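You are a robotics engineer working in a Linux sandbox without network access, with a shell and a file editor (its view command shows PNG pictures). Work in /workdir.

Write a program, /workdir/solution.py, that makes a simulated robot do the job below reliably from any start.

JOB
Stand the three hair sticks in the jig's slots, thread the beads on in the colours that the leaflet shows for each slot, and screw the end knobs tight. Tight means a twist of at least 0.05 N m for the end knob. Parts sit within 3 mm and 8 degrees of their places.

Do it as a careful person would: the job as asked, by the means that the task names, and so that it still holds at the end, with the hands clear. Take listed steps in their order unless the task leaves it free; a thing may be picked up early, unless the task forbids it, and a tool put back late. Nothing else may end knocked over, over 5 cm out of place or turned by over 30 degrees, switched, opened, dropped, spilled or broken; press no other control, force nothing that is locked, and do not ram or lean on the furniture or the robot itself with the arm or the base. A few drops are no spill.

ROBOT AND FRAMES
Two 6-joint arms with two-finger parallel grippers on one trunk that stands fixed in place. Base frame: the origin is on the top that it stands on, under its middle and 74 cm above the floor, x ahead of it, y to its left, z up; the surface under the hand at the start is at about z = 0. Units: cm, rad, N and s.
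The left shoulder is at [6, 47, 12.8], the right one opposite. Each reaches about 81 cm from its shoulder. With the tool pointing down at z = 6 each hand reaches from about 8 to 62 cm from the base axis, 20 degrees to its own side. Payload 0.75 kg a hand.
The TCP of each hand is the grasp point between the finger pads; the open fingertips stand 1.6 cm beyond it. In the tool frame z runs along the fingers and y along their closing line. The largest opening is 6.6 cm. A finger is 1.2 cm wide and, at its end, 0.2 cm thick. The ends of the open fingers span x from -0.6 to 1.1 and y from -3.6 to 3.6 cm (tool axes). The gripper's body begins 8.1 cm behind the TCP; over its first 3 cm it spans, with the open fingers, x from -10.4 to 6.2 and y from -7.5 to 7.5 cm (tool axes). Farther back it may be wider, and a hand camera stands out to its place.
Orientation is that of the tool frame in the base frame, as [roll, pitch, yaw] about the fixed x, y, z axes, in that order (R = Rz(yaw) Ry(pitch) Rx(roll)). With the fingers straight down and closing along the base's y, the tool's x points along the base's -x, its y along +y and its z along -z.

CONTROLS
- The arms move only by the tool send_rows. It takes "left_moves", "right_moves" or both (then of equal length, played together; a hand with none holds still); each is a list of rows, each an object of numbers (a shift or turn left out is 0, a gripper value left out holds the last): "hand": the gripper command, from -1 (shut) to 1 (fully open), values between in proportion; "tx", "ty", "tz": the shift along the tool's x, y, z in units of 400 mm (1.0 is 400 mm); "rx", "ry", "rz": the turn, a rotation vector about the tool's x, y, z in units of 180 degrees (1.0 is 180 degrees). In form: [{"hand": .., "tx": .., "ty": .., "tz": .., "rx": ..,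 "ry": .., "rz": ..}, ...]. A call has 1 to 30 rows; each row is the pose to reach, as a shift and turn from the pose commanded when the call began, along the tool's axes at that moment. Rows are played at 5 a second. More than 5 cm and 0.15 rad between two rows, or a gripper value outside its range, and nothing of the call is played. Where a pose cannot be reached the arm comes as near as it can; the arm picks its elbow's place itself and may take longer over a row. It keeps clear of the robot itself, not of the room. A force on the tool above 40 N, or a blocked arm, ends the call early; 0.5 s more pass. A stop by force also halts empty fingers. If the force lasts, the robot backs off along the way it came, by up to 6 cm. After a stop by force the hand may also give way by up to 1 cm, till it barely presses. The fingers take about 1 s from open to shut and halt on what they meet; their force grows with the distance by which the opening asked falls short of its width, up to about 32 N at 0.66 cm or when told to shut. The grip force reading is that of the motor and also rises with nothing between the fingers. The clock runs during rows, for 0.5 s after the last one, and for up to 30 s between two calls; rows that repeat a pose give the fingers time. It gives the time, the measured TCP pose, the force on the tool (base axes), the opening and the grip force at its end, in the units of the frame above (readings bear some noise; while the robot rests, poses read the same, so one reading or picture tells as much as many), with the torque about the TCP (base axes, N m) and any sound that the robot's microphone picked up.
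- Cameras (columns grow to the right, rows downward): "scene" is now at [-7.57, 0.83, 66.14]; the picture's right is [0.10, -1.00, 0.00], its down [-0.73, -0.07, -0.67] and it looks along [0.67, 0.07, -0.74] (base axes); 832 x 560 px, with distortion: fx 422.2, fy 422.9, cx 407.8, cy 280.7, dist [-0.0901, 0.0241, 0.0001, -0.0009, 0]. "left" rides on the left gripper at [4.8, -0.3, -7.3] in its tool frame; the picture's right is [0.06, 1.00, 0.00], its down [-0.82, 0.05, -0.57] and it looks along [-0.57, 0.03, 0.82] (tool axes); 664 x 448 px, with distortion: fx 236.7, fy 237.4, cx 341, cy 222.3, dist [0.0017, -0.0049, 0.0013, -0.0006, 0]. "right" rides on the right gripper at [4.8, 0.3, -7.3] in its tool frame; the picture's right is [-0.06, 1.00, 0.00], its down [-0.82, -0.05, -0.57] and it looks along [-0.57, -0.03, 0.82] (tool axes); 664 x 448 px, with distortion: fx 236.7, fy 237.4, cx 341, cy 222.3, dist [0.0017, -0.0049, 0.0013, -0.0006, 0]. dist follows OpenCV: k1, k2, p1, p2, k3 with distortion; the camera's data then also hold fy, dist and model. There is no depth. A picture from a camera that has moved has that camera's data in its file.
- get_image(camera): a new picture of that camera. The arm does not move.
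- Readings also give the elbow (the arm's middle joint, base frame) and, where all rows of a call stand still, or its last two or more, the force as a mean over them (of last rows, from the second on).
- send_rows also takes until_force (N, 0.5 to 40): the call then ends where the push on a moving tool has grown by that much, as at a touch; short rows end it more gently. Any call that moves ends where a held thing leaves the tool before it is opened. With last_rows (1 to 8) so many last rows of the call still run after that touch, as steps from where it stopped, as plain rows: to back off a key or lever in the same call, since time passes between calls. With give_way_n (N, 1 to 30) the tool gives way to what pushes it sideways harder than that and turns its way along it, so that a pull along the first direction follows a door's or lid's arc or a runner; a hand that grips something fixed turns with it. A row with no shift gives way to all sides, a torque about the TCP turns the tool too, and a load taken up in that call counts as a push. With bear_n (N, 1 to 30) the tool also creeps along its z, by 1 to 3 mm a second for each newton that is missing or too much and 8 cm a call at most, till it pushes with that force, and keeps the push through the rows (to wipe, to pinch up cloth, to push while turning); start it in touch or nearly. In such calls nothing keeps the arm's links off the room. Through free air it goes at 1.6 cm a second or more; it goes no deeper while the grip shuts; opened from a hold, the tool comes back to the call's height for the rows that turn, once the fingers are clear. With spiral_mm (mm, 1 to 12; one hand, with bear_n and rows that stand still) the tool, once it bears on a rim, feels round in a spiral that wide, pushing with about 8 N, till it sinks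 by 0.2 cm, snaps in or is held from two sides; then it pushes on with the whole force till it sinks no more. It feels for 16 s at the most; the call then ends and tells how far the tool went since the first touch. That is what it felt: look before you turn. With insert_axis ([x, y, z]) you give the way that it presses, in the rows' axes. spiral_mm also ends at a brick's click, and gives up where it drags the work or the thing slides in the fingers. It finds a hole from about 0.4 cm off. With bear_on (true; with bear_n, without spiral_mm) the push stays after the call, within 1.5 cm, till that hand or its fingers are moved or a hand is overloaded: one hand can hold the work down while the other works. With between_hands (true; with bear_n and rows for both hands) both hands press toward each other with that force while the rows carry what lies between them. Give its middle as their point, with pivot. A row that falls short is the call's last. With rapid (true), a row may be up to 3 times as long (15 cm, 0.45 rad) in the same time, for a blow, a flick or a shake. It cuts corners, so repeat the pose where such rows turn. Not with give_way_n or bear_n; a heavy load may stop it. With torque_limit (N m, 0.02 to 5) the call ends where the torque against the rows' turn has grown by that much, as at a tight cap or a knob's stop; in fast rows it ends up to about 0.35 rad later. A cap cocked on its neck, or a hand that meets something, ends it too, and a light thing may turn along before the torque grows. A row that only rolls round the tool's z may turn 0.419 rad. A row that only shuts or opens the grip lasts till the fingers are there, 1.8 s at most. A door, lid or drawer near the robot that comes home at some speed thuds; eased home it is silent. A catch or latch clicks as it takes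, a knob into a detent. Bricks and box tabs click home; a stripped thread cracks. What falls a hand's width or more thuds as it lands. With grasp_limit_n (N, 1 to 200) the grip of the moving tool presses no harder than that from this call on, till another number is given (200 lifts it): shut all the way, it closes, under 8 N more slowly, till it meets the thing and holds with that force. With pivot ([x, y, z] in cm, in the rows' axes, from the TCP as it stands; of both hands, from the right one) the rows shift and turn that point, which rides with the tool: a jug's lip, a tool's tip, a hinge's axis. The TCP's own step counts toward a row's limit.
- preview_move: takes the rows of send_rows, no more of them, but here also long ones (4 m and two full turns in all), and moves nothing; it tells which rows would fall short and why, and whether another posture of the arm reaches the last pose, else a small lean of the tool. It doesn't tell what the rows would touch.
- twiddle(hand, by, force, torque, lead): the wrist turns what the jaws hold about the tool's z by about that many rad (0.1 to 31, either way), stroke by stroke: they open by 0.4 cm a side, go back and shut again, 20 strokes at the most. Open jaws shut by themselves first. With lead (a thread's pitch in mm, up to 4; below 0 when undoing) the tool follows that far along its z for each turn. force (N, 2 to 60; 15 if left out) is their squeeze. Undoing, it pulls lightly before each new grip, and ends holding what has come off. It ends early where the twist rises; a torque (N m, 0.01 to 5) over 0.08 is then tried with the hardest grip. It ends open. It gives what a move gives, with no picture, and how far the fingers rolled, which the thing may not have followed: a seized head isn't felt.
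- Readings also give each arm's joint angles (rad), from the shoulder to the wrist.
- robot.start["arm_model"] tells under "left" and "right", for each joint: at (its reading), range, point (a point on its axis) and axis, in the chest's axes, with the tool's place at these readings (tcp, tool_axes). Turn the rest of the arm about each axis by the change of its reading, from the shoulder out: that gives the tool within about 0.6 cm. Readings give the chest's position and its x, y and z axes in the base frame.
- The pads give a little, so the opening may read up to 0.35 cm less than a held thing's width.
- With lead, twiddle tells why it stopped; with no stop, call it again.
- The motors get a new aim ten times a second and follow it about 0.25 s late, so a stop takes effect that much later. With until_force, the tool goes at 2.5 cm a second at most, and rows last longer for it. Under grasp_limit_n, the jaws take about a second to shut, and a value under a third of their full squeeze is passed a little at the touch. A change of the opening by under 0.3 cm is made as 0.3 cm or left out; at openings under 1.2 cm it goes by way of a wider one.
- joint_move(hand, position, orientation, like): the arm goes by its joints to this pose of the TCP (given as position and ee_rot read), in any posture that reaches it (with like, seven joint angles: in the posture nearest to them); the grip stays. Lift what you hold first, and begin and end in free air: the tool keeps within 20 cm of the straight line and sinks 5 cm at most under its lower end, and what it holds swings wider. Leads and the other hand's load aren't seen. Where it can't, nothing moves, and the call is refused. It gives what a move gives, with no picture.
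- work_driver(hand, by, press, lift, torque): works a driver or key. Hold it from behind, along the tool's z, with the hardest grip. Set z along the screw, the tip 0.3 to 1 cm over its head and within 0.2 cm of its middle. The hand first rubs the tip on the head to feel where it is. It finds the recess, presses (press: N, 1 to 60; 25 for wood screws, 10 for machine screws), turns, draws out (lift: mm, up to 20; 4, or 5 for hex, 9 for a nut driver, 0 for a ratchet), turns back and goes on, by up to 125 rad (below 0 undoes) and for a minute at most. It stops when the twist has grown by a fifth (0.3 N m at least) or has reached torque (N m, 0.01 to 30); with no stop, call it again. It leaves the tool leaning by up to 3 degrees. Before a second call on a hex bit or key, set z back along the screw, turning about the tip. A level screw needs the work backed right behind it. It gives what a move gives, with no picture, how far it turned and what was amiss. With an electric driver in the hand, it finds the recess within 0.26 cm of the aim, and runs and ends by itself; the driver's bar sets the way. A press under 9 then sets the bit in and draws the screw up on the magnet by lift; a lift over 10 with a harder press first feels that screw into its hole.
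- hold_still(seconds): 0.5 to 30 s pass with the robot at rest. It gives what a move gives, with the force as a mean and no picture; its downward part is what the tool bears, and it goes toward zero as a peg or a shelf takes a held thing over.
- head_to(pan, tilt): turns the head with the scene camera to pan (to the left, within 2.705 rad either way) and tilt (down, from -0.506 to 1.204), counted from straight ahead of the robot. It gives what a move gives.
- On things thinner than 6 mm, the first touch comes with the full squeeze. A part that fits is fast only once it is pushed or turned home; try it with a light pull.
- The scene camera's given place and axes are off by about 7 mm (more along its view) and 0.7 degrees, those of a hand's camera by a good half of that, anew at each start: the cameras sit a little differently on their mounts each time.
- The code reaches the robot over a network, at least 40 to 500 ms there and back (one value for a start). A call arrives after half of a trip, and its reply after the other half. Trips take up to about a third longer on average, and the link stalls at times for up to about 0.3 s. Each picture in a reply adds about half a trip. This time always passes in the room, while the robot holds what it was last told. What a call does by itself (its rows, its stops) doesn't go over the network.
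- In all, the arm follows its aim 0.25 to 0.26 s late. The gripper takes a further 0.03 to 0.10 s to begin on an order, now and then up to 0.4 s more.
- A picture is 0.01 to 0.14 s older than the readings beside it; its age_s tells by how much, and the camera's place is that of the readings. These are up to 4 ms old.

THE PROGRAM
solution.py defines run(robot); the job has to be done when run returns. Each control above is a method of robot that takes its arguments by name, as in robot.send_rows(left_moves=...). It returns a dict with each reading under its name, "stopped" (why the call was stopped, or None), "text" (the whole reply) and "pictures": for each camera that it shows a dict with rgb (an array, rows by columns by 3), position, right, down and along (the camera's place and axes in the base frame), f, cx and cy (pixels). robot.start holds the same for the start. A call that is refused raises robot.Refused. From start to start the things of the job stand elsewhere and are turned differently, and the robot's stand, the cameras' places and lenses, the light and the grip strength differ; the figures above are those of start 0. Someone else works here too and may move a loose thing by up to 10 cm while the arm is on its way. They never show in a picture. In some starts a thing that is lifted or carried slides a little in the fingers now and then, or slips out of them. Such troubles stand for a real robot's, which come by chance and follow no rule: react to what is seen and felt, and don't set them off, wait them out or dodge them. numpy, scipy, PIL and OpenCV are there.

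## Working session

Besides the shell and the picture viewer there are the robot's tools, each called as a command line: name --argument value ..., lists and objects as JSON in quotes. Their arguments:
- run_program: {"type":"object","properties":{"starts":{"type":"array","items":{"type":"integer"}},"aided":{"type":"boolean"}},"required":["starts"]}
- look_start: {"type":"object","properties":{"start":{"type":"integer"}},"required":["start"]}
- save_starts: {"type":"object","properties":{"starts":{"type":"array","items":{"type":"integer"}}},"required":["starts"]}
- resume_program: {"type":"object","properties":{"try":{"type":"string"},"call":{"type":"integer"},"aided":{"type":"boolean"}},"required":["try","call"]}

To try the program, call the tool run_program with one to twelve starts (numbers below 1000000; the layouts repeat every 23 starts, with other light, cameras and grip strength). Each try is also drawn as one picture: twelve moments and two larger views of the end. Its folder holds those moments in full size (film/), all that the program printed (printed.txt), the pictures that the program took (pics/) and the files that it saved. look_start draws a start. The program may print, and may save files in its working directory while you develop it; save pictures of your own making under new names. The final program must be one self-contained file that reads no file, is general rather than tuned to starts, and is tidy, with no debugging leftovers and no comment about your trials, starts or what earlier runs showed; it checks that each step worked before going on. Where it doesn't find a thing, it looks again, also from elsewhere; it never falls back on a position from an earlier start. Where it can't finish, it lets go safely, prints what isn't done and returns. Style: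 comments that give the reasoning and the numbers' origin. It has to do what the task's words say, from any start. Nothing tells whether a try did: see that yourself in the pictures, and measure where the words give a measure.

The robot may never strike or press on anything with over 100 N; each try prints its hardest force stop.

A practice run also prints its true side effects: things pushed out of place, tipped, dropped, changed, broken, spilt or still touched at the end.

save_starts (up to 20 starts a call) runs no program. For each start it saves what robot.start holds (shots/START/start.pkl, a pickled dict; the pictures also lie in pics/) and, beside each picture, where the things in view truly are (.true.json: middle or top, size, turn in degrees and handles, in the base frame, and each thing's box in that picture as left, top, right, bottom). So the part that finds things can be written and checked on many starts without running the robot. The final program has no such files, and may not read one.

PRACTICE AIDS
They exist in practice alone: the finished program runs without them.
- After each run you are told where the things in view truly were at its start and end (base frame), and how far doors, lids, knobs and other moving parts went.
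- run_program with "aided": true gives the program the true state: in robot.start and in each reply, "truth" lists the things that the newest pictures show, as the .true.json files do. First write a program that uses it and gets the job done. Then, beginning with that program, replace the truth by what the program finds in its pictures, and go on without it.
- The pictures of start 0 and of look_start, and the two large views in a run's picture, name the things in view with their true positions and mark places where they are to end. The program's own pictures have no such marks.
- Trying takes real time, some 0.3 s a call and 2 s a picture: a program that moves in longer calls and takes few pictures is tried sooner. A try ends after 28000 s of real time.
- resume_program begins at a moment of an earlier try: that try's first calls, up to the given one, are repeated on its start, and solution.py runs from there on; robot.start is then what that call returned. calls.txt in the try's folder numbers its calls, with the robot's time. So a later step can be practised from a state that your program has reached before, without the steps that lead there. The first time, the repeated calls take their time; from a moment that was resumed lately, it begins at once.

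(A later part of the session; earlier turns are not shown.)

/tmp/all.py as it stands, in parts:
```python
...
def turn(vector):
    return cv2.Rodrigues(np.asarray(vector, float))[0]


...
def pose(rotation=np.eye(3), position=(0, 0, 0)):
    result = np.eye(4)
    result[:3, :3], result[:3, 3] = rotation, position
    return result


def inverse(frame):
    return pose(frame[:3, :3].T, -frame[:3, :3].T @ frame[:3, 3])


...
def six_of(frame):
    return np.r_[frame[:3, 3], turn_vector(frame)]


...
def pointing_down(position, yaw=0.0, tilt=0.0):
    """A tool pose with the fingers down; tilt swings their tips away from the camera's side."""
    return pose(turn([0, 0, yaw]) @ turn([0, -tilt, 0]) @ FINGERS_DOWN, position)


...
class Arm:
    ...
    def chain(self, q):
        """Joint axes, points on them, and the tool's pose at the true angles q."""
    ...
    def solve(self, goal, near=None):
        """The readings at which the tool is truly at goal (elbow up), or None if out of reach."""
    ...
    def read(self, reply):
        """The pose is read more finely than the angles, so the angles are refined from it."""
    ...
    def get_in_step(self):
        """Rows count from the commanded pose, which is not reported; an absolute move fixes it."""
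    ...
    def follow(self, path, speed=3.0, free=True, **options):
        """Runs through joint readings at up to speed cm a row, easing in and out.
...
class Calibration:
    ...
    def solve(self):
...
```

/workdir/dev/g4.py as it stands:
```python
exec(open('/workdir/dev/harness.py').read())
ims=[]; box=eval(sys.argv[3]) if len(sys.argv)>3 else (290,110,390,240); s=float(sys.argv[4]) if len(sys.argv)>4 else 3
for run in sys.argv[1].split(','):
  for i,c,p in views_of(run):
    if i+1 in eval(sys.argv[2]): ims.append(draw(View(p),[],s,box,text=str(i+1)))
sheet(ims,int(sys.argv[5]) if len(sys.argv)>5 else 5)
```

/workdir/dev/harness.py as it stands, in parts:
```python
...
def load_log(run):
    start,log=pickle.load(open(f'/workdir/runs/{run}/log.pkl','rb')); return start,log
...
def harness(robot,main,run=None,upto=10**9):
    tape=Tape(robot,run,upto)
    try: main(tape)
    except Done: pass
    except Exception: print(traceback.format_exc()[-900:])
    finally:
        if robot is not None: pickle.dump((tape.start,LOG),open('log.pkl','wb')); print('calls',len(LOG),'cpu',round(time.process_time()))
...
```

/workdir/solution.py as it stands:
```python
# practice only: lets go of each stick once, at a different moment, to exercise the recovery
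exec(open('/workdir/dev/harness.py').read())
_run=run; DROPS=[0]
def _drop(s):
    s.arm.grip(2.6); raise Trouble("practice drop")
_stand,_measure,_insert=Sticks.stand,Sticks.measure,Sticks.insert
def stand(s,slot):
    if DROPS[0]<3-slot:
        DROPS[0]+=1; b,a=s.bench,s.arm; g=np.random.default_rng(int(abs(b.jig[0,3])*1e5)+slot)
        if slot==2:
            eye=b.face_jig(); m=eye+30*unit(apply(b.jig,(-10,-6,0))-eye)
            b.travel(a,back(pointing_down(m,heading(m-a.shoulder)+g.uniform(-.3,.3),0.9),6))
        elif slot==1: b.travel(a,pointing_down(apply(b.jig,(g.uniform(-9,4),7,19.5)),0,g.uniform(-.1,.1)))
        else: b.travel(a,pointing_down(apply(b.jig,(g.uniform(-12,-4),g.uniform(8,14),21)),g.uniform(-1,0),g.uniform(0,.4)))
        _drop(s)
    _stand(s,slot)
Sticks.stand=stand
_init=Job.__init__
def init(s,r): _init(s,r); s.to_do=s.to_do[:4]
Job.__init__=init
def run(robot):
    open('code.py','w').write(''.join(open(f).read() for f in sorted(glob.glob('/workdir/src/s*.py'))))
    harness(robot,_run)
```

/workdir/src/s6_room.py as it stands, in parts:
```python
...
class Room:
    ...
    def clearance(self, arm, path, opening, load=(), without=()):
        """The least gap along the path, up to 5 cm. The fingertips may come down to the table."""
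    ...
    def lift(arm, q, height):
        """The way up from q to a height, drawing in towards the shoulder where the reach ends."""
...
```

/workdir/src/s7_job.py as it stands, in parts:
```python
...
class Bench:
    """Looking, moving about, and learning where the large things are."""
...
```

```bash
cd /workdir; sed -n 6,200p runs/024_start7/notes.txt | cut -c1-130 | head -50; echo; sed -n 6,400p runs/024_start4/notes.txt | cut -c1-110 | grep -v "lying 0.[01]" | head -90
```

```text
26| leaflet 0.59 2.65 0.10 0.04
26| == stand a stick in slot 3 47.20 26
28| stick 0.53 48 0.46 [29.36 46.73 10.51] [-0.04 -0.02  1.  ]
31| stick 0.52 90 0.49 [29.34 46.76 10.53] [-0.03 -0.01  1.  ]
34| grip 1.15 26.50
39| TROUBLE practice drop
41| standing 0.01 0.03
43| stick 0.12 11 0.10 [31.82 46.27 10.49] [-0.02  0.01  1.  ]
46| lying 0.54 [ 9.8 32.6  0.5] [-0.79 -0.62  0.  ]
48|   near 0.60 [10.  32.6  0.5] [-0.81 -0.59  0.  ]
50|   near 0.82 [10.  32.6  0.5] [-0.79 -0.62  0.  ]
53| stick 0.61 90 0.55 [10.06 32.68  0.58] [0.8  0.59 0.06]
59| fallen grip [0 0.15] 0.00 21.40
60| TROUBLE the fingers missed the fallen stick's collar
63| standing 0.07 0.05
65| stick 0.11 11 0.08 [31.55 46.12 10.5 ] [0.   0.01 1.  ]
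68| lying 0.54 [10.2 33.   0.5] [-0.79 -0.62  0.  ]
70|   near 0.60 [10.  32.8  0.5] [-0.81 -0.59  0.  ]
72|   near 0.80 [10.  32.6  0.5] [-0.79 -0.62  0.  ]
75| stick 0.65 95 0.54 [10.05 32.69  0.55] [0.8  0.59 0.04]
84| fallen grip [0 0.15] 0.00 21.00
85| TROUBLE the fingers missed the fallen stick's collar
86| TROUBLE row 1 steps farther than a row can; nothing moved
87| TROUBLE row 1 steps farther than a row can; nothing moved

26| leaflet 0.47 2.50 0.08 0.13
26| == stand a stick in slot 3 42.00 26
28| stick 0.55 48 0.46 [29.11 40.15 10.5 ] [-0.03 -0.01  1.  ]
31| stick 0.59 101 0.48 [29.18 40.21 10.51] [-0.03 -0.02  1.  ]
34| grip 1.18 33.10
39| TROUBLE practice drop
41| standing 0.08 0.00
43| stick 0.10 9 0.08 [31.66 40.48 10.51] [0.02 0.   1.  ]
46| lying 0.24 [17.4 26.4  0.5] [ 0.28 -0.96  0.  ]
48| lying 0.21 [17.4 25.8  0.5] [ 0.28 -0.96  0.  ]
50| lying 0.29 [18.2 26.6  0.5] [ 0.28 -0.96  0.  ]
52|   near 0.55 [17.4 26.6  0.5] [ 0.28 -0.96  0.  ]
54|   near 0.16 [18.  27.   0.5] [ 0.28 -0.96  0.  ]
62| lying 0.36 [17.6 26.8  0.5] [ 0.28 -0.96  0.  ]
64|   near 0.54 [17.4 26.6  0.5] [ 0.28 -0.96  0.  ]
66|   near 0.28 [17.6 27.   0.5] [ 0.34 -0.94  0.  ]
68| lying 0.20 [17.8 26.8  0.5] [ 0.34 -0.94  0.  ]
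74| lying 0.38 [17.4 26.6  0.5] [ 0.28 -0.96  0.  ]
76|   near 0.53 [17.4 26.6  0.5] [ 0.28 -0.96  0.  ]
78|   near 0.27 [17.6 27.   0.5] [ 0.34 -0.94  0.  ]
81| lying 0.23 [17.4 26.4  0.5] [ 0.28 -0.96  0.  ]
85| lying 0.26 [18.2 26.6  0.5] [ 0.28 -0.96  0.  ]
87|   near 0.54 [17.6 26.6  0.5] [ 0.28 -0.96  0.  ]
89|   near 0.23 [17.8 27.2  0.5] [ 0.31 -0.95  0.  ]
91| lying 0.24 [ 21.  -12.4   0.5] [0.5  0.87 0.  ]
93| lying 0.25 [ 20.8 -13.2   0.5] [0.5  0.87 0.  ]
95|   near 0.22 [ 20.8 -19.2   0.5] [0. 1. 0.]
97|   near 0.19 [ 20.6 -19.2   0.5] [0.07 1.   0.  ]
99| lying 0.21 [ 20.8 -12.2   0.5] [0.53 0.85 0.  ]
103| lying 0.29 [ 20.8 -13.8   0.5] [-0. -1.  0.]
105|   near 0.18 [ 21.8 -13.2   0.5] [ 0.83 -0.56  0.  ]
107|   near 0.18 [24.6 -6.4  0.5] [-0.5  -0.87  0.  ]
111| lying 0.24 [ 20.8 -14.4   0.5] [-0. -1.  0.]
113| lying 0.21 [ 20.4 -19.4   0.5] [0.1  0.99 0.  ]
116| lying 0.27 [17.4 26.4  0.5] [ 0.28 -0.96  0.  ]
118|   near 0.50 [17.6 26.6  0.5] [ 0.28 -0.96  0.  ]
120|   near 0.27 [17.6 27.   0.5] [ 0.34 -0.94  0.  ]
123| lying 0.24 [17.4 26.   0.5] [ 0.28 -0.96  0.  ]
125| lying 0.27 [18.2 26.6  0.5] [ 0.28 -0.96  0.  ]
127|   near 0.54 [17.4 26.6  0.5] [ 0.28 -0.96  0.  ]
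129|   near 0.11 [18.2 26.8  0.5] [ 0.24 -0.97  0.  ]
131| lying 0.37 [17.6 26.6  0.5] [ 0.28 -0.96  0.  ]
133|   near 0.52 [17.4 26.6  0.5] [ 0.28 -0.96  0.  ]
135|   near 0.28 [17.6 27.   0.5] [ 0.34 -0.94  0.  ]
139| lying 0.24 [17.6 26.8  0.5] [ 0.28 -0.96  0.  ]
143| lying 0.32 [17.6 26.8  0.5] [ 0.28 -0.96  0.  ]
145|   near 0.55 [17.4 26.6  0.5] [ 0.28 -0.96  0.  ]
147|   near 0.27 [17.6 27.   0.5] [ 0.34 -0.94  0.  ]
149| TROUBLE the fallen stick was not found
152| standing 0.08 0.00
154| stick 0.11 10 0.09 [31.55 40.4  10.5 ] [-0.01 -0.    1.  ]
157| lying 0.23 [17.4 26.4  0.5] [ 0.28 -0.96  0.  ]
161| lying 0.28 [18.2 26.6  0.5] [ 0.28 -0.96  0.  ]
163|   near 0.52 [17.4 26.6  0.5] [ 0.28 -0.96  0.  ]
165|   near 0.14 [18.  27.2  0.5] [ 0.28 -0.96  0.  ]
173| lying 0.37 [17.6 27.   0.5] [ 0.24 -0.97  0.  ]
175|   near 0.54 [17.4 26.6  0.5] [ 0.28 -0.96  0.  ]
177|   near 0.26 [17.8 26.8  0.5] [ 0.34 -0.94  0.  ]
185| lying 0.38 [17.4 26.6  0.5] [ 0.28 -0.96  0.  ]
187|   near 0.53 [17.4 26.6  0.5] [ 0.28 -0.96  0.  ]
189|   near 0.26 [17.6 27.2  0.5] [ 0.34 -0.94  0.  ]
192| lying 0.25 [17.4 26.4  0.5] [ 0.28 -0.96  0.  ]
196| lying 0.29 [18.2 26.6  0.5] [ 0.28 -0.96  0.  ]
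198|   near 0.58 [17.6 26.6  0.5] [ 0.28 -0.96  0.  ]
200|   near 0.19 [18.  26.8  0.5] [ 0.31 -0.95  0.  ]
202| lying 0.25 [ 20.6 -14.    0.5] [ 0.1  -0.99  0.  ]
204|   near 0.17 [ 21.8 -13.2   0.5] [ 0.83 -0.56  0.  ]
206|   near 0.18 [24.6 -6.4  0.5] [-0.5  -0.87  0.  ]
208| lying 0.24 [ 20.8 -14.    0.5] [ 0.03 -1.    0.  ]
210| lying 0.21 [ 21.  -12.2   0.5] [0.5  0.87 0.  ]
212| lying 0.23 [ 20.8 -19.4   0.5] [0. 1. 0.]
214| lying 0.30 [ 20.8 -13.8   0.5] [-0. -1.  0.]
216|   near 0.18 [ 21.8 -13.2   0.5] [ 0.83 -0.56  0.  ]
218|   near 0.18 [24.6 -6.4  0.5] [-0.5  -0.87  0.  ]
220| lying 0.20 [24.6 -6.6  0.5] [-0.5  -0.87  0.  ]
222| lying 0.21 [ 20.8 -14.8   0.5] [-0. -1.  0.]
224| lying 0.21 [ 20.4 -19.4   0.5] [0.1  0.99 0.  ]
227| lying 0.23 [17.4 26.4  0.5] [ 0.28 -0.96  0.  ]
229| lying 0.21 [17.4 26.   0.5] [ 0.28 -0.96  0.  ]
231| lying 0.29 [18.2 26.6  0.5] [ 0.28 -0.96  0.  ]
233|   near 0.53 [17.6 26.6  0.5] [ 0.28 -0.96  0.  ]
235|   near 0.17 [18.  27.   0.5] [ 0.28 -0.96  0.  ]
237| lying 0.39 [17.4 26.8  0.5] [ 0.31 -0.95  0.  ]
239|   near 0.53 [17.4 26.6  0.5] [ 0.28 -0.96  0.  ]
241|   near 0.25 [17.6 27.   0.5] [ 0.34 -0.94  0.  ]
245| lying 0.27 [17.6 26.6  0.5] [ 0.28 -0.96  0.  ]
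247|   near 0.53 [17.4 26.6  0.5] [ 0.28 -0.96  0.  ]
249|   near 0.30 [17.6 27.   0.5] [ 0.34 -0.94  0.  ]
252| stick 0.83 178 0.50 [17.58 26.75  0.71] [-0.29  0.96  0.04]
257| fallen grip [3.14 0.30] 1.15 33.20
```

```bash
cd /workdir; sed -n 400,2000p runs/024_start4/notes.txt | grep -c . ; awk -F'|' '$1>=252 && $1<=420' runs/024_start4/notes.txt | cut -c1-110 | head -50; python - <<'E'
exec(open('/workdir/dev/harness.py').read())
s,log=load_log('024_start7')
for i in list(range(50,61))+list(range(82,87)):
    n,k,r,j=log[i]; print(i+1,n,r.get('left_position'),np.round(r.get('left_joint angles',0),2),r.get('left_force'),r['text'].split('\n')[0][:170])
E
python dev/g4.py 024_start4 "(46,52,54,66,372,374,376,378)" "(130,0,580,300)" 1 3
```

```text
49
252| stick 0.83 178 0.50 [17.58 26.75  0.71] [-0.29  0.96  0.04]
257| fallen grip [3.14 0.30] 1.15 33.20
260| held [0.75] [0.22 0.01 1.34] [-9.07  0.06  4.16]
263|   hole [0. 0.] -0.60 [0.01 0.03 0.04]
264|   hole [0. 0.] -1.40 [0.01 0.   0.05]
265|   hole [0. 0.] -2.20 [-0.03  0.02  0.03]
266|   hole [0. 0.] -3 [0.   0.06 0.05]
270| stick 0.30 28 0.42 [28.76 40.13 10.51] [-0.03 -0.04  1.  ]
273| stick 0.37 61 0.44 [28.75 40.14 10.53] [-0.04 -0.04  1.  ]
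276| grip 1.18 32.80
304| turn 29 0.03 [0.94 0.94 0.93 0.91 0.8  0.72 0.52 0.61 0.74 0.81 0.89 0.95]
316| held [0.76] [0.2  0.   0.87] [ 0.09  0.1  10.57]
316| point [-0.24 -0.06] 0.76
319| drift 0.88 265 [-0.24  0.01 -0.05 -0.04  0.05  0.09]
324|   peck 0 [ 0.03 -0.01 -0.  ]
330| held [0.77] [ 0.21 -0.    0.86] [ 0.16  0.04 10.56]
330|   depth [ 0.04 -0.01  0.01] [-0.24  0.28 -4.3 ]
334| standing 0.48 0.45
334| == stand a stick in slot 2 568.00 334
336| stick 0.40 35 0.45 [33.67 40.47 10.51] [-0.03  0.03  1.  ]
339| stick 0.58 99 0.51 [33.76 40.43 10.51] [-0.02  0.03  1.  ]
342| grip 1.18 32.90
345| TROUBLE practice drop
348| standing 0.07 0.00
350| stick 0.08 7 0.09 [36.16 40.16 10.48] [-0.03  0.06  1.  ]
353| lying 0.14 [ 20.4 -13.    0.5] [ 0.87 -0.5   0.  ]
355| lying 0.19 [23.2 16.   0.5] [0.03 1.   0.  ]
357| lying 0.24 [24.2 16.4  0.5] [0.03 1.   0.  ]
359| lying 0.10 [42.8 -3.2  0.5] [0.07 1.   0.  ]
361| lying 0.04 [42.6 12.6  0.5] [0.07 1.   0.  ]
363| lying 0.11 [43.2  3.4  0.5] [-0.14  0.99  0.  ]
365| lying 0.37 [23.6 16.4  0.5] [0. 1. 0.]
367|   near 0.29 [23.6 16.4  0.5] [0. 1. 0.]
369|   near 0.26 [23.2 16.4  0.5] [0.07 1.   0.  ]
371| lying 0.16 [23.2 16.   0.5] [0. 1. 0.]
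373| lying 0.19 [24.6 -6.4  0.5] [-0.47 -0.88  0.  ]
375| lying 0.00 [43.4 32.6  0.5] [-0.47 -0.88  0.  ]
377| lying 0.26 [23.2 16.4  0.5] [0.07 1.   0.  ]
379|   near 0.30 [23.2 16.4  0.5] [0.07 1.   0.  ]
381|   near 0.22 [23.2 16.6  0.5] [0.07 1.   0.  ]
384| lying 0.14 [ 20.4 -13.    0.5] [ 0.87 -0.5   0.  ]
386| lying 0.19 [ 21.8 -14.2   0.5] [ 0.83 -0.56  0.  ]
388| lying 0.27 [24.2 16.6  0.5] [0.03 1.   0.  ]
390|   near 0.08 [24.4 16.4  0.5] [-0.14  0.99  0.  ]
392|   near 0.29 [23.4 16.2  0.5] [0.03 1.   0.  ]
394| lying 0.33 [23.8 16.2  0.5] [0. 1. 0.]
396|   near 0.29 [23.8 16.4  0.5] [-0.03  1.    0.  ]
398|   near 0.25 [23.2 16.4  0.5] [0.07 1.   0.  ]
400| lying 0.24 [ 20.8 -14.    0.5] [ 0.03 -1.    0.  ]
402| lying 0.17 [ 20.6 -12.    0.5] [0.56 0.83 0.  ]
51 send_rows [10.02, 32.69, 7.63] [ 1.47 -0.53  0.    2.6  -0.14  1.16  2.2 ] [-0.5, 0.1, 2.0] time_s: 97.7
52 send_rows [10.51, 32.92, 4.54] [ 1.44 -0.46  0.    2.67 -0.15  1.    2.18] [-0.4, 0.1, 3.0] time_s: 99.5
53 get_image None 0 None taken
54 send_rows [10.86, 32.99, 2.83] [ 1.41 -0.4   0.    2.71 -0.16  0.91  2.18] [-1.0, 1.1, 1.6] time_s: 102.0
55 send_rows [10.86, 33.01, 2.81] [ 1.41 -0.4   0.    2.71 -0.16  0.91  2.18] [0.0, -0.3, 2.7] time_s: 103.2
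56 send_rows [10.86, 33.14, 2.75] [ 1.41 -0.4   0.    2.71 -0.16  0.92  2.18] [-1.6, 0.3, 1.3] time_s: 104.6
57 send_rows [10.79, 33.07, 2.62] [ 1.41 -0.39  0.    2.71 -0.16  0.9   2.19] [0.0, 0.8, 1.7] time_s: 106.4
58 send_rows [10.68, 33.3, 2.65] [ 1.42 -0.39  0.    2.71 -0.16  0.92  2.19] [0.4, 0.0, -0.7] time_s: 108.0
59 send_rows [10.82, 32.91, 2.84] [ 1.42 -0.39  0.    2.7  -0.17  0.91  2.18] [0.0, -1.0, 7.4] time_s: 109.6
60 send_rows [10.82, 32.9, 2.86] [ 1.42 -0.4   0.    2.7  -0.17  0.92  2.18] [0.3, -1.8, -0.8] time_s: 112.1
61 send_rows [10.82, 32.04, 8.57] [ 1.43 -0.53  0.    2.56 -0.15  1.18  2.15] [0.2, -1.1, -3.6] time_s: 114.2
83 send_rows [9.75, 35.0, 7.25] [ 1.47 -0.54  0.    2.63 -0.14  1.23  2.19] [-0.7, -2.8, 0.8] time_s: 152.4
84 send_rows [9.75, 35.02, 7.24] [ 1.47 -0.54  0.    2.63 -0.14  1.23  2.19] [-0.1, -1.6, 0.5] time_s: 154.1
85 send_rows [9.7, 35.02, 7.23] [ 1.48 -0.54  0.    2.63 -0.14  1.23  2.2 ] [0.0, 0.3, 0.8] time_s: 155.7
86 send_rows [11.68, 30.38, 10.56] [ 1.48 -0.36  0.    2.4  -0.22  1.36  2.19] [-1.7, 2.3, -1.5] time_s: 157.7
87 send_rows [15.72, 20.18, 13.15] [ 1.45  0.    0.    1.97 -0.33  1.49  2.06] [-0.9, 2.8, -1.0] time_s: 160.9
```

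View /workdir/v/a.png

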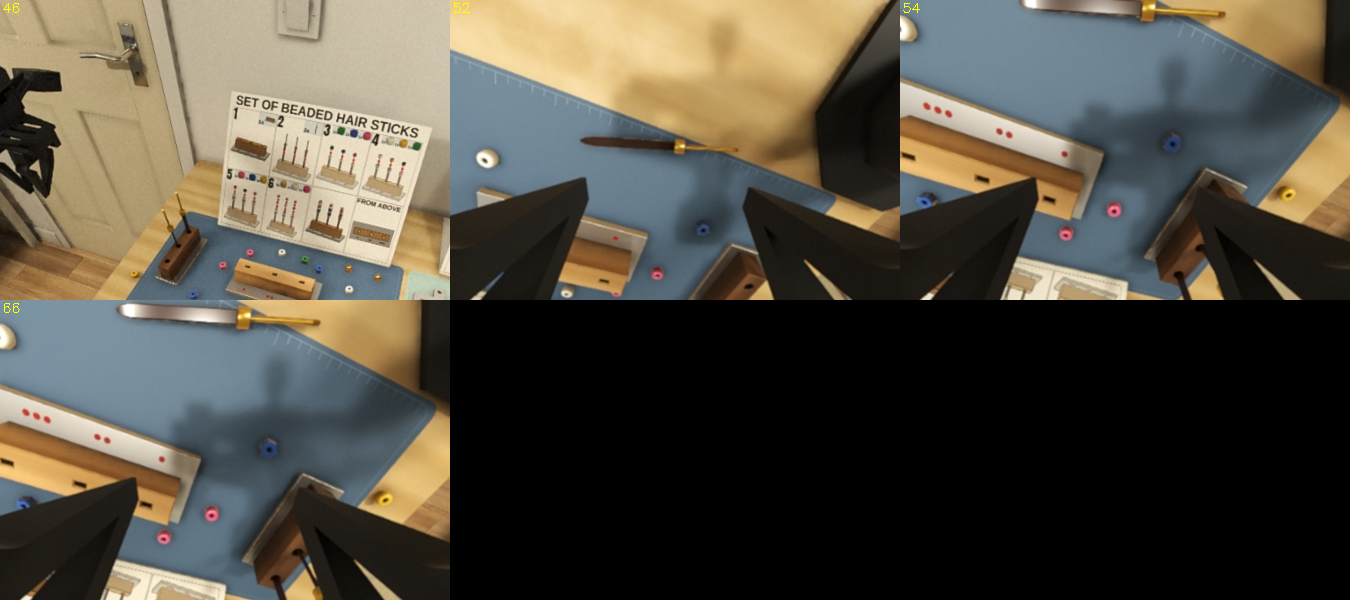

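```bash
cd /workdir; python - <<'E'
exec(open('/workdir/dev/harness.py').read())
s,log=load_log('024_start7')
print(log[56][2]['text'][:900]); print({k:v for k,v in log[56][2].items() if k not in ('text','truth') and not k.startswith('right')})
print(s['arm_model']['left']['range'])
E
grep -c . runs/024_start7/calls.txt; sed -n 54,60p runs/024_start7/calls.txt | cut -c1-200; grep -l -i -E "fell short|falls short|short" runs/02*/calls.txt; python dev/g4.py 024_start7 "(48,53,75)" "(0,0,664,448)" 0.7 3
```

```text
time_s: 106.4
left_position: [10.79, 33.07, 2.62]
left_ee_rot: [3.138, 0.15, -2.473]
left_force: [0.0, 0.8, 1.7]
left_ft_torque: [0.12, 0.0, 0.04]
left_gripper_width: 2.6
left_grasp_force: 0.0
left_joint angles: [1.414, -0.391, 0.0, 2.71, -0.164, 0.904, 2.189]
left_elbow: [5.1, 52.9, 42.8]
right_position: [23.44, -35.05, 28.13]
right_ee_rot: [3.134, 0.002, -3.136]
right_force: [-0.1, 0.0, 0.0]
right_ft_torque: [0.02, 0.01, 0.02]
right_gripper_width: 6.6
right_grasp_force: 0.0
right_joint angles: [0.595, -0.475, 0.0, 1.848, 0.005, 1.763, 0.59]
right_elbow: [-1.0, -51.7, 42.2]
left joints allow a turn about the tool's z of: [1.047, -0.873]
chest position: [-0.0, 0.01, 12.82]
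chest axes: [[1.0, 0.0, 0.0], [0.0, 1.0, 0.0], [0.0, 0.0, 1.0]]
head pan, tilt: [0.328, 0.949]
{'stopped': None, 'time_s': 106.4, 'left_position': [10.79, 33.07, 2.62], 'left_ee_rot': [3.138, 0.15, -2.473], 'left_force': [0.0, 0.8, 1.7], 'left_ft_torque': [0.12, 0.0, 0.04], 'left_gripper_width': 2.6, 'left_grasp_force': 0.0, 'left_joint angles': [1.414, -0.391, 0.0, 2.71, -0.164, 0.904, 2.189], 'left_elbow': [5.1, 52.9, 42.8], "left joints allow a turn about the tool's z of": [1.047, -0.873], 'chest position': [-0.0, 0.01, 12.82], 'chest axes': [[1.0, 0.0, 0.0], [0.0, 1.0, 0.0], [0.0, 0.0, 1.0]], 'head pan, tilt': [0.328, 0.949], 'pictures': {}}
[[-3.05433, 3.05433], [-1.81514, 1.22173], [0.0, 0.0], [0.03491, 3.10669], [-3.05433, 3.05433], [-1.8326, 2.19911], [-3.05433, 3.05433]]
87
54 102.0 s send_rows
55 103.2 s send_rows
56 104.6 s send_rows
57 106.4 s send_rows
58 108.0 s send_rows
59 109.6 s send_rows
60 112.1 s send_rows
```

View /workdir/v/a.png

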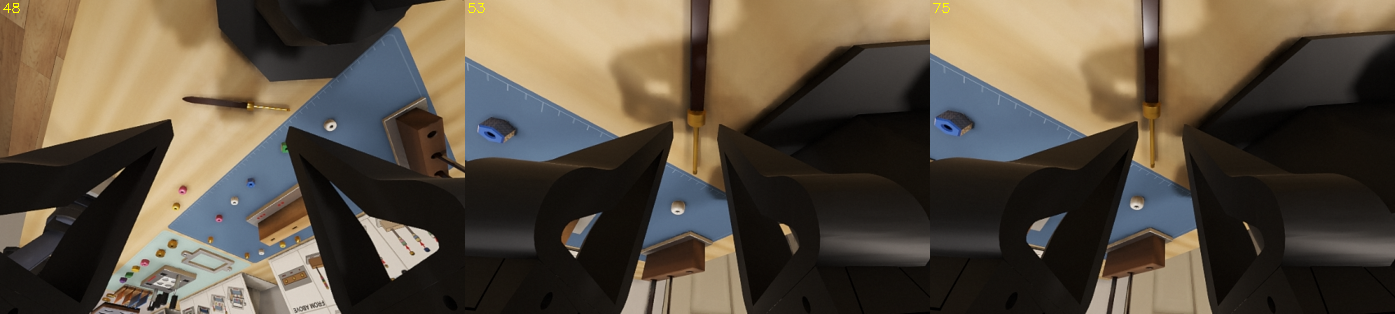

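```bash
cd /workdir; cat > dev/y3.py <<'E'
exec(open('/workdir/dev/harness.py').read())
def run(robot):
    b=Bench(robot); a=b.left; a.get_in_step(); a.follow(b.room.lift(a,a.q,28))
    out=open('probe.txt','w')
    for rel in (0,1.57,2.8):
        h=-1.3; u=np.array([np.cos(h),np.sin(h),0]); S=a.shoulder*[1,1,0]
        a.follow([a.solve(pointing_down(S+24*u+24*UP,h+rel))]); a.go(pointing_down(S+24*u+10*UP,h+rel))
        for lean in (0,-.3,-.58):
            for r in (11,13,15,17,19):
                R=turn(np.cross(u,UP)*lean)@pointing_down((0,0,0),h+rel)[:3,:3]; T=pose(R,S+r*u+1.7*UP); q=a.solve(T)
                row=six_of(inverse(a.chain(a.command)[2])@T)/[40,40,40,np.pi,np.pi,np.pi]
                rep=robot.preview_move(left_moves=[dict(zip(("tx","ty","tz","rx","ry","rz"),row.tolist()))])
                print(rel,lean,r,None if q is None else (round(q[2],2),round(b.room.clearance(a,[q],2.6),1)),rep['text'][:230].replace('\n',' '),file=out)
        a.go(pointing_down(S+24*u+24*UP,h+rel))
E
cp dev/y3.py solution.py
```

```text
(no output)
```

run_program --starts '[7]' --aided true

```text
start 7: the program ran to its end; ended at 42 s after 56 calls; force stops 0; side effects: none; picture: runs/025_start7/film.png
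truly, at the start (base frame, cm): hair stick middle [30.0, 47.0, 8.6], turned -73.0 degrees; green bead middle [40.9, 22.6, 0.6], turned 91.0 degrees; white bead middle [22.0, 38.8, 0.6], turned 55.0 degrees; pink bead middle [23.8, 8.6, 0.6], turned -112.0 degrees; white bead middle [22.4, 15.7, 0.6], turned -63.0 degrees; hair stick middle [34.6, 46.7, 8.6], turned -138.0 degrees; blue bead middle [21.3, 21.8, 0.6], turned 173.0 degrees; yellow bead middle [14.0, 5.8, 0.6], turned 133.0 degrees; blue bead middle [40.9, 9.9, 0.6], turned 145.0 degrees; white bead middle [43.3, 3.8, 0.6], turned -92.0 degrees; hair stick middle [39.4, 46.1, 8.6], turned -28.0 degrees; pink bead middle [47.4, 47.9, 0.6], turned 123.0 degrees; green bead middle [20.1, 31.7, 0.6], turned -44.0 degrees; yellow bead middle [44.7, 10.6, 0.6], turned 103.0 degrees; pink bead middle [12.4, 11.2, 0.6], turned -15.0 degrees; end knob middle [45.7, 15.0, 0.7], turned -102.0 degrees
truly, at the end (base frame, cm): hair stick middle [30.0, 47.0, 8.6], turned -73.0 degrees; green bead middle [40.9, 22.6, 0.6], turned 91.0 degrees; white bead middle [22.0, 38.8, 0.6], turned 55.0 degrees; pink bead middle [23.8, 8.6, 0.6], turned -112.0 degrees; white bead middle [22.4, 15.7, 0.6], turned -63.0 degrees; hair stick middle [34.6, 46.7, 8.6], turned -138.0 degrees; blue bead middle [21.3, 21.8, 0.6], turned 173.0 degrees; yellow bead middle [14.0, 5.8, 0.6], turned 133.0 degrees; blue bead middle [40.9, 9.9, 0.6], turned 145.0 degrees; white bead middle [43.3, 3.8, 0.6], turned -92.0 degrees; hair stick middle [39.4, 46.1, 8.6], turned -28.0 degrees; green bead middle [20.1, 31.7, 0.6], turned -44.0 degrees; yellow bead middle [44.7, 10.6, 0.6], turned 103.0 degrees; pink bead middle [12.4, 11.2,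 0.6], turned -15.0 degrees; end knob middle [45.7, 15.0, 0.7], turned -102.0 degrees; end knob middle [28.0, -0.5, 0.7], turned -67.0 degrees
```

```bash
cd /workdir; sed 's/np.float64//g' runs/025_start7/probe.txt | cut -c1-190
```

```text
0 0 11 ((2.87), (0.0)) left hand would fall short: row 1 (row 1: the arm would meet the robot's body; short by 2.8 cm and 0.0 rad; no clear posture reaches the last pose from here)
0 0 13 ((2.81), (0.0)) left hand would fall short: row 1 (row 1: the arm would meet the robot's body; short by 0.7 cm and 0.0 rad; no clear posture reaches the last pose from here; it does w
0 0 15 ((2.75), (0.5)) every row is in reach
0 0 17 ((2.69), (2.5)) every row is in reach
0 0 19 ((2.63), (2.9)) every row is in reach
0 -0.3 11 ((2.71), (0.0)) left hand would fall short: row 1 (row 1: the arm would meet the robot's body; short by 1.2 cm and 0.017 rad; no clear posture reaches the last pose from here; it d
0 -0.3 13 ((2.65), (0.7)) every row is in reach
0 -0.3 15 ((2.58), (2.3)) every row is in reach
0 -0.3 17 ((2.51), (2.3)) every row is in reach
0 -0.3 19 ((2.44), (2.3)) every row is in reach
0 -0.58 11 ((2.57), (0.0)) left hand would fall short: row 1 (row 1: the arm would meet the robot's body; short by 0.4 cm and 0.017 rad; no clear posture reaches the last pose from here; it 
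0 -0.58 13 ((2.5), (0.5)) every row is in reach
0 -0.58 15 ((2.43), (1.7)) every row is in reach
0 -0.58 17 ((2.36), (1.7)) every row is in reach
0 -0.58 19 ((2.28), (1.7)) every row is in reach
1.57 0 11 ((2.87), (0.0)) left hand would fall short: row 1 (row 1: the arm would meet the robot's body; short by 6.3 cm and 0.0 rad; no clear posture reaches the last pose from here)
1.57 0 13 ((2.81), (0.0)) left hand would fall short: row 1 (row 1: the arm would meet the robot's body; short by 4.6 cm and 0.0 rad; no clear posture reaches the last pose from here)
1.57 0 15 ((2.75), (0.2)) left hand would fall short: row 1 (row 1: the arm would meet the robot's body; short by 2.4 cm and 0.0 rad; no clear posture reaches the last pose from here; it doe
1.57 0 17 ((2.69), (1.4)) every row is in reach
1.57 0 19 ((2.63), (2.9)) every row is in reach
1.57 -0.3 11 ((2.71), (0.0)) left hand would fall short: row 1 (row 1: the arm would meet the robot's body; short by 5.3 cm and 0.105 rad; no clear posture reaches the last pose from here)
1.57 -0.3 13 ((2.65), (0.0)) left hand would fall short: row 1 (row 1: the arm would meet the robot's body; short by 3.3 cm and 0.07 rad; no clear posture reaches the last pose from here)
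1.57 -0.3 15 ((2.58), (1.7)) left hand would fall short: row 1 (row 1: the arm would meet the robot's body; short by 0.4 cm and 0.017 rad; no clear posture reaches the last pose from here; i
1.57 -0.3 17 ((2.51), (1.9)) every row is in reach
1.57 -0.3 19 ((2.45), (1.9)) every row is in reach
1.57 -0.58 11 ((2.57), (0.5)) left hand would fall short: row 1 (row 1: the arm would meet the robot's body; short by 4.2 cm and 0.157 rad; no clear posture reaches the last pose from here)
1.57 -0.58 13 ((2.5), (0.0)) left hand would fall short: row 1 (row 1: the arm would meet the robot's body; short by 1.3 cm and 0.052 rad; no clear posture reaches the last pose from here)
1.57 -0.58 15 ((2.43), (0.9)) every row is in reach
1.57 -0.58 17 ((2.36), (0.9)) every row is in reach
1.57 -0.58 19 ((2.28), (0.9)) every row is in reach
2.8 0 11 ((2.87), (0.0)) left hand would fall short: row 1 (row 1: the arm would meet the robot's body; short by 4.6 cm and 0.0 rad; no clear posture reaches the last pose from here)
2.8 0 13 ((2.81), (0.0)) left hand would fall short: row 1 (row 1: the arm would meet the robot's body; short by 2.4 cm and 0.0 rad; no clear posture reaches the last pose from here; it does
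2.8 0 15 ((2.76), (0.0)) left hand would fall short: row 1 (row 1: the arm would meet the robot's body; short by 0.8 cm and 0.0 rad; no clear posture reaches the last pose from here; it does
2.8 0 17 ((2.69), (0.0)) every row is in reach
2.8 0 19 ((2.63), (0.9)) every row is in reach
2.8 -0.3 11 ((2.71), (0.0)) left hand would fall short: row 1 (row 1: the arm would meet the robot's body; short by 2.9 cm and 0.052 rad; no clear posture reaches the last pose from here)
2.8 -0.3 13 ((2.65), (0.0)) left hand would fall short: row 1 (row 1: the arm would meet the robot's body; short by 0.5 cm and 0.017 rad; no clear posture reaches the last pose from here; it
2.8 -0.3 15 ((2.58), (0.5)) every row is in reach
2.8 -0.3 17 ((2.51), (2.1)) every row is in reach
2.8 -0.3 19 ((2.45), (2.1)) every row is in reach
2.8 -0.58 11 ((2.57), (0.0)) left hand would fall short: row 1 (row 1: the arm would meet the robot's body; short by 1.7 cm and 0.07 rad; no clear posture reaches the last pose from here)
2.8 -0.58 13 ((2.5), (0.4)) every row is in reach
2.8 -0.58 15 ((2.43), (1.3)) every row is in reach
2.8 -0.58 17 ((2.36), (1.3)) every row is in reach
2.8 -0.58 19 ((2.28), (1.3)) every row is in reach
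```

```bash
cd /workdir; ls; wc -l src/*.py dev/*.py; cat src/s1_geom.py src/s2_view.py
```

```text
dev
hist
mont.py
pics
runs
shots
solution.py
src
src_old1
start0
v
zoom.py
    92 src/s1_geom.py
   148 src/s2_view.py
   190 src/s3_arm.py
   265 src/s4_models.py
    72 src/s4b_find.py
    85 src/s5_calib.py
   104 src/s6_room.py
   193 src/s7_job.py
    53 src/s7b_leaflet.py
   231 src/s8_sticks.py
   133 src/s8b_fallen.py
   250 src/s9_parts.py
   236 src/s9b_pins.py
   114 src/s9z_run.py
    17 dev/a1.py
    31 dev/a2.py
    62 dev/a3.py
    10 dev/a4.py
    53 dev/a5.py
    16 dev/a6.py
    45 dev/arm.py
    80 dev/base.py
    40 dev/cal.py
    29 dev/e1.py
    27 dev/e2.py
    33 dev/e3.py
    25 dev/e4.py
    11 dev/f0.py
     5 dev/f1.py
    26 dev/f2.py
    22 dev/f3.py
    20 dev/f4.py
    26 dev/f5.py
    10 dev/f6.py
    20 dev/f7.py
     9 dev/g1.py
     7 dev/g2.py
    27 dev/g3.py
     6 dev/g4.py
    29 dev/g5.py
    20 dev/g6.py
     6 dev/g7.py
     8 dev/h1.py
    72 dev/harness.py
    50 dev/lib.py
    39 dev/p5.py
    24 dev/r1.py
    12 dev/rec.py
    11 dev/sub.py
     4 dev/t1.py
     7 dev/t10.py
    14 dev/t11.py
     7 dev/t12.py
    17 dev/t13.py
    32 dev/t14.py
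    17 dev/t15.py
    10 dev/t2.py
     5 dev/t3.py
    32 dev/t4.py
    21 dev/t5.py
    28 dev/t6.py
    10 dev/t7.py
    24 dev/t8.py
    12 dev/t9.py
   103 dev/vis.py
    25 dev/x1.py
    17 dev/x2.py
    29 dev/x3.py
    21 dev/x4.py
    12 dev/x5.py
    25 dev/x6.py
    24 dev/x7.py
    11 dev/x8.py
     5 dev/y1.py
    23 dev/y2.py
    14 dev/y3.py
  3643 total
import itertools

import cv2
import numpy as np
from scipy import ndimage
from scipy.optimize import least_squares
from scipy.spatial import ConvexHull
from scipy.spatial.transform import Rotation

cv2.setNumThreads(1)


class Trouble(Exception):
    """A step did not work out; the text says which."""


# ---------------------------------------------------------------- geometry
# Lengths are in cm and angles in rad. A pose is a 4 x 4 matrix.

UP = np.array([0.0, 0.0, 1.0])
FINGERS_DOWN = np.diag([-1.0, 1.0, -1.0])


def turn(vector):
    return cv2.Rodrigues(np.asarray(vector, float))[0]


def turn_vector(matrix):
    return Rotation.from_matrix(matrix[:3, :3]).as_rotvec()


def pose(rotation=np.eye(3), position=(0, 0, 0)):
    result = np.eye(4)
    result[:3, :3], result[:3, 3] = rotation, position
    return result


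def inverse(frame):
    return pose(frame[:3, :3].T, -frame[:3, :3].T @ frame[:3, 3])


def apply(frame, points):
    return np.asarray(points, float) @ frame[:3, :3].T + frame[:3, 3]


def nudge(six):
    """The pose for a shift (first three numbers) and a turn vector (last three)."""
    return pose(turn(six[3:6]), six[:3])


def six_of(frame):
    return np.r_[frame[:3, 3], turn_vector(frame)]


def flat(x, y, yaw, z=0.0):
    return pose(turn([0, 0, yaw]), (x, y, z))


def moved(frame, shift):
    return pose(frame[:3, :3], frame[:3, 3] + shift)


def pointing_down(position, yaw=0.0, tilt=0.0):
    """A tool pose with the fingers down; tilt swings their tips away from the camera's side."""
    return pose(turn([0, 0, yaw]) @ turn([0, -tilt, 0]) @ FINGERS_DOWN, position)


def norm(vectors):
    return np.linalg.norm(vectors, axis=-1)


def unit(vectors):
    vectors = np.asarray(vectors, float)
    return vectors / (norm(vectors)[..., None] + 1e-12)


def swing(source, target):
    """The shortest turn that takes one direction to another."""
    axis = np.cross(unit(source), unit(target))
    return turn(unit(axis) * np.arctan2(norm(axis), unit(source) @ unit(target)))


def wrap(angle, period=2 * np.pi):
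    return (angle + period / 2) % period - period / 2


def around(point, radius):
    return point[0] - radius, point[0] + radius, point[1] - radius, point[1] + radius


def heading(vector):
    return np.arctan2(vector[1], vector[0])


# ---------------------------------------------------------------- pictures and edge fitting

STEP = 0.5      # px between the samples of a profile across an edge
RANDOM = np.random.default_rng(0)


def sample(image, pixels):
    grid = np.asarray(pixels, np.float32).reshape(len(pixels), -1, 2)
    values = cv2.remap(image, grid[..., 0], grid[..., 1], cv2.INTER_LINEAR, borderMode=cv2.BORDER_REPLICATE)
    return values.reshape(np.shape(pixels)[:-1] + image.shape[2:])


class View:
    """A picture with its lens. camera is its best known pose, free marks what no finger hides."""

    def __init__(self, picture):
        self.image = np.asarray(picture["rgb"], np.float32)
        self.focal = np.array([picture["f"], picture.get("fy", picture["f"])])
        self.centre = np.array([picture["cx"], picture["cy"]])
        self.distortion = np.array(picture.get("dist", np.zeros(5)), float)
        axes = np.transpose([picture["right"], picture["down"], picture["along"]])
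        self.camera = pose(Rotation.from_matrix(axes).as_matrix(), picture["position"])
        self.free = np.pad(np.ones(np.subtract(self.image.shape[:2], 4), np.uint8), 2)

    def project(self, points, frame=None):
        """Pixels of points; frame is their pose in the camera (default: they are in the base frame)."""
        points = apply(inverse(self.camera) if frame is None else frame, points)
        x, y = np.moveaxis(points[..., :2] / np.maximum(points[..., 2:], 0.3), -1, 0)
        k1, k2, p1, p2, k3 = self.distortion
        r = np.minimum(x * x + y * y, 4)
        scale = 1 + r * (k1 + r * (k2 + r * k3))
        return np.stack([x * scale + 2 * p1 * x * y + p2 * (r + 2 * x * x),
                         y * scale + 2 * p2 * x * y + p1 * (r + 2 * y * y)], -1) * self.focal + self.centre

    def ray(self, pixel):
        """The direction of a pixel in the camera's axes."""
        lens = np.array([[self.focal[0], 0, self.centre[0]], [0, self.focal[1], self.centre[1]], [0, 0, 1]])
        return unit(np.r_[cv2.undistortPoints(np.reshape(pixel, (1, 1, 2)).astype(float), lens,
                                              self.distortion).ravel(), 1])

    def on_level(self, pixel, z):
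        ray = self.camera[:3, :3] @ self.ray(pixel)
        return self.camera[:3, 3] + ray * (z - self.camera[2, 3]) / ray[2]

    def shows(self, pixels):
        return sample(self.free, np.clip(pixels, -9, 9999)) > 0

    def profiles(self, pixels, normals, reach):
        """Offsets along the normals, the colours there, and how fast these change."""
        offsets = np.arange(-int(reach / STEP) - 4, int(reach / STEP) + 5) * STEP
        line = pixels[:, None] + offsets[:, None] * normals[:, None]
        along = normals[:, None, ::-1] * [-1, 1]
        colours = sum(sample(self.image, line + k * along) for k in (-1, 0, 1)) / 3
        return offsets[1:-1], colours[:, 1:-1], norm(colours[:, 2:] - colours[:, :-2])


def contrast(view, pixels, normals):
    """0 to 1: how much the colour changes across an edge. The root evens out light and shade."""
    change = norm(np.sqrt(sample(view.image, pixels + normals) + 8) - np.sqrt(sample(view.image, pixels - normals) + 8))
    return change / (change + 1)


def nearest_edges(offsets, strength, reach):
    """Each profile's best edge near offset 0, to a fraction of a pixel, and its strength."""
    peak = strength >= ndimage.maximum_filter1d(strength, 3, axis=1)
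    best = np.clip((peak * np.sqrt(strength) * np.exp(-0.5 * (offsets / reach) ** 2)).argmax(1), 2, len(offsets) - 3)
    around = np.take_along_axis(strength, best[:, None] + np.arange(-2, 3), 1)
    weights = np.maximum(around - 0.4 * around[:, 2:3], 0) + 1e-6
    return offsets[best] + STEP * (weights @ np.arange(-2, 3)) / weights.sum(1), around[:, 2]


def along_lines(view, frame, starts, ends, spacing):
    """Points about spacing px apart on straight edges, with their pixels and normals."""
    starts, ends = np.asarray(starts, float), np.asarray(ends, float)
    run = view.project(ends, frame) - view.project(starts, frame)
    length = np.r_[0, np.cumsum(np.minimum(norm(run), 600))]
    at = np.arange(spacing / 2, length[-1], spacing)
    edge = np.searchsorted(length, at) - 1
    share = (at - length[edge]) / np.diff(length)[edge]
    points = starts[edge] + (ends - starts)[edge] * share[:, None]
    return points, view.project(points, frame), unit(run[edge, ::-1] * [1, -1])


def pixel_motion(view, frame, points, normals):
    """How far each point moves along its normal for each of the six motions of the frame."""
    still = view.project(points, frame)
    return np.stack([((view.project(points, frame @ nudge(motion)) - still) * normals).sum(1) / 1e-4
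                     for motion in np.eye(6) * 1e-4], 1)


def search_motion(offsets, evidence, motion, centre, spread):
    """The motion that puts most points on edges: random trials, narrowing down on the best."""
    trials = centre + RANDOM.normal(size=(3000, 6)) * spread
    rows = np.arange(len(evidence))
    for blur in (2.5, 2, 1.5, 1, 0.7, 0.5):
        smooth = ndimage.gaussian_filter1d(evidence, blur / STEP, axis=1, mode="constant")
        smooth[:, [0, -1]] = 0
        index = np.clip((trials @ motion.T - offsets[0]) / STEP + 0.5, 0, len(offsets) - 1).astype(int)
        score = smooth[rows, index].mean(1) - 0.004 * (((trials - centre) / (spread + 1e-9)) ** 2).sum(1)
        elite = trials[np.argsort(-score)[:40]]
        a, b, c = elite[RANDOM.integers(40, size=(3, 1000))]
        trials = np.vstack([elite, a + 0.5 * (b - c) + 0.02 * RANDOM.normal(size=(1000, 6)) * spread])
    return elite[0]


class Fit:
    """Moves a frame, along its own axes and within spread, till a model's edges lie on the pictures'.

    sights pairs each view with its camera's pose in the frame's parent. edges(view, frame in
    the camera) gives points, pixels and outward normals. Wide reaches are searched, narrow
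    ones refined. With pivot, spread is about that pose instead of the frame. support is the
    share of the points that end on an edge."""

    def __init__(self, edges, sights, frame, spread, reaches=(8, 3, 1.5, 1.5), cue=None, pivot=None):
        self.frame, self.support, self.count = frame, 0.0, 0
        lever = np.eye(4) if pivot is None else inverse(frame) @ pivot
        spread = np.asarray(spread, float) + 1e-6
        for reach in reaches:
            parts = []
            for view, camera in sights:
                local = inverse(camera) @ self.frame
                points, pixels, normals = edges(view, local)
                if len(points):
                    offsets, colours, strength = view.profiles(pixels, normals, reach)
                    parts.append((points, pixels, normals, strength * (cue(colours) if cue else 1),
                                  pixel_motion(view, local @ lever, apply(inverse(lever), points), normals)))
            if sum(len(part[0]) for part in parts) < 12:
                self.support, self.count = 0.0, 0
                return
            self.points, pixels, self.normals, strength, motion = (np.concatenate(x) for x in zip(*parts))
            back = six_of(inverse(self.frame @ lever) @ frame @ lever)
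            if reach > 3:
                step = search_motion(offsets, strength / (strength + 30), motion, back, spread)
                self.frame = self.frame @ lever @ nudge(step) @ inverse(lever)
                continue
            found, strength = nearest_edges(offsets, strength, reach)
            step = np.zeros(6)
            for scale in (reach, reach / 2, reach / 3, reach / 3):
                # Neighbouring points err together, so one counts as good to 1 px only.
                weights = strength ** 2 / (strength ** 2 + 12 ** 2) / (1 + ((found - motion @ step) / scale) ** 2) ** 2
                self.information = motion.T * weights @ motion + np.diag(spread ** -2)
                step = np.linalg.solve(self.information, motion.T * weights @ found + back / spread ** 2)
            self.frame = self.frame @ lever @ nudge(step) @ inverse(lever)
            self.good = (np.abs(found - motion @ step) < 0.7) & (strength > 8)
            self.pixels = pixels + found[:, None] * self.normals
            self.support, self.count = self.good.mean(), self.good.sum()
```

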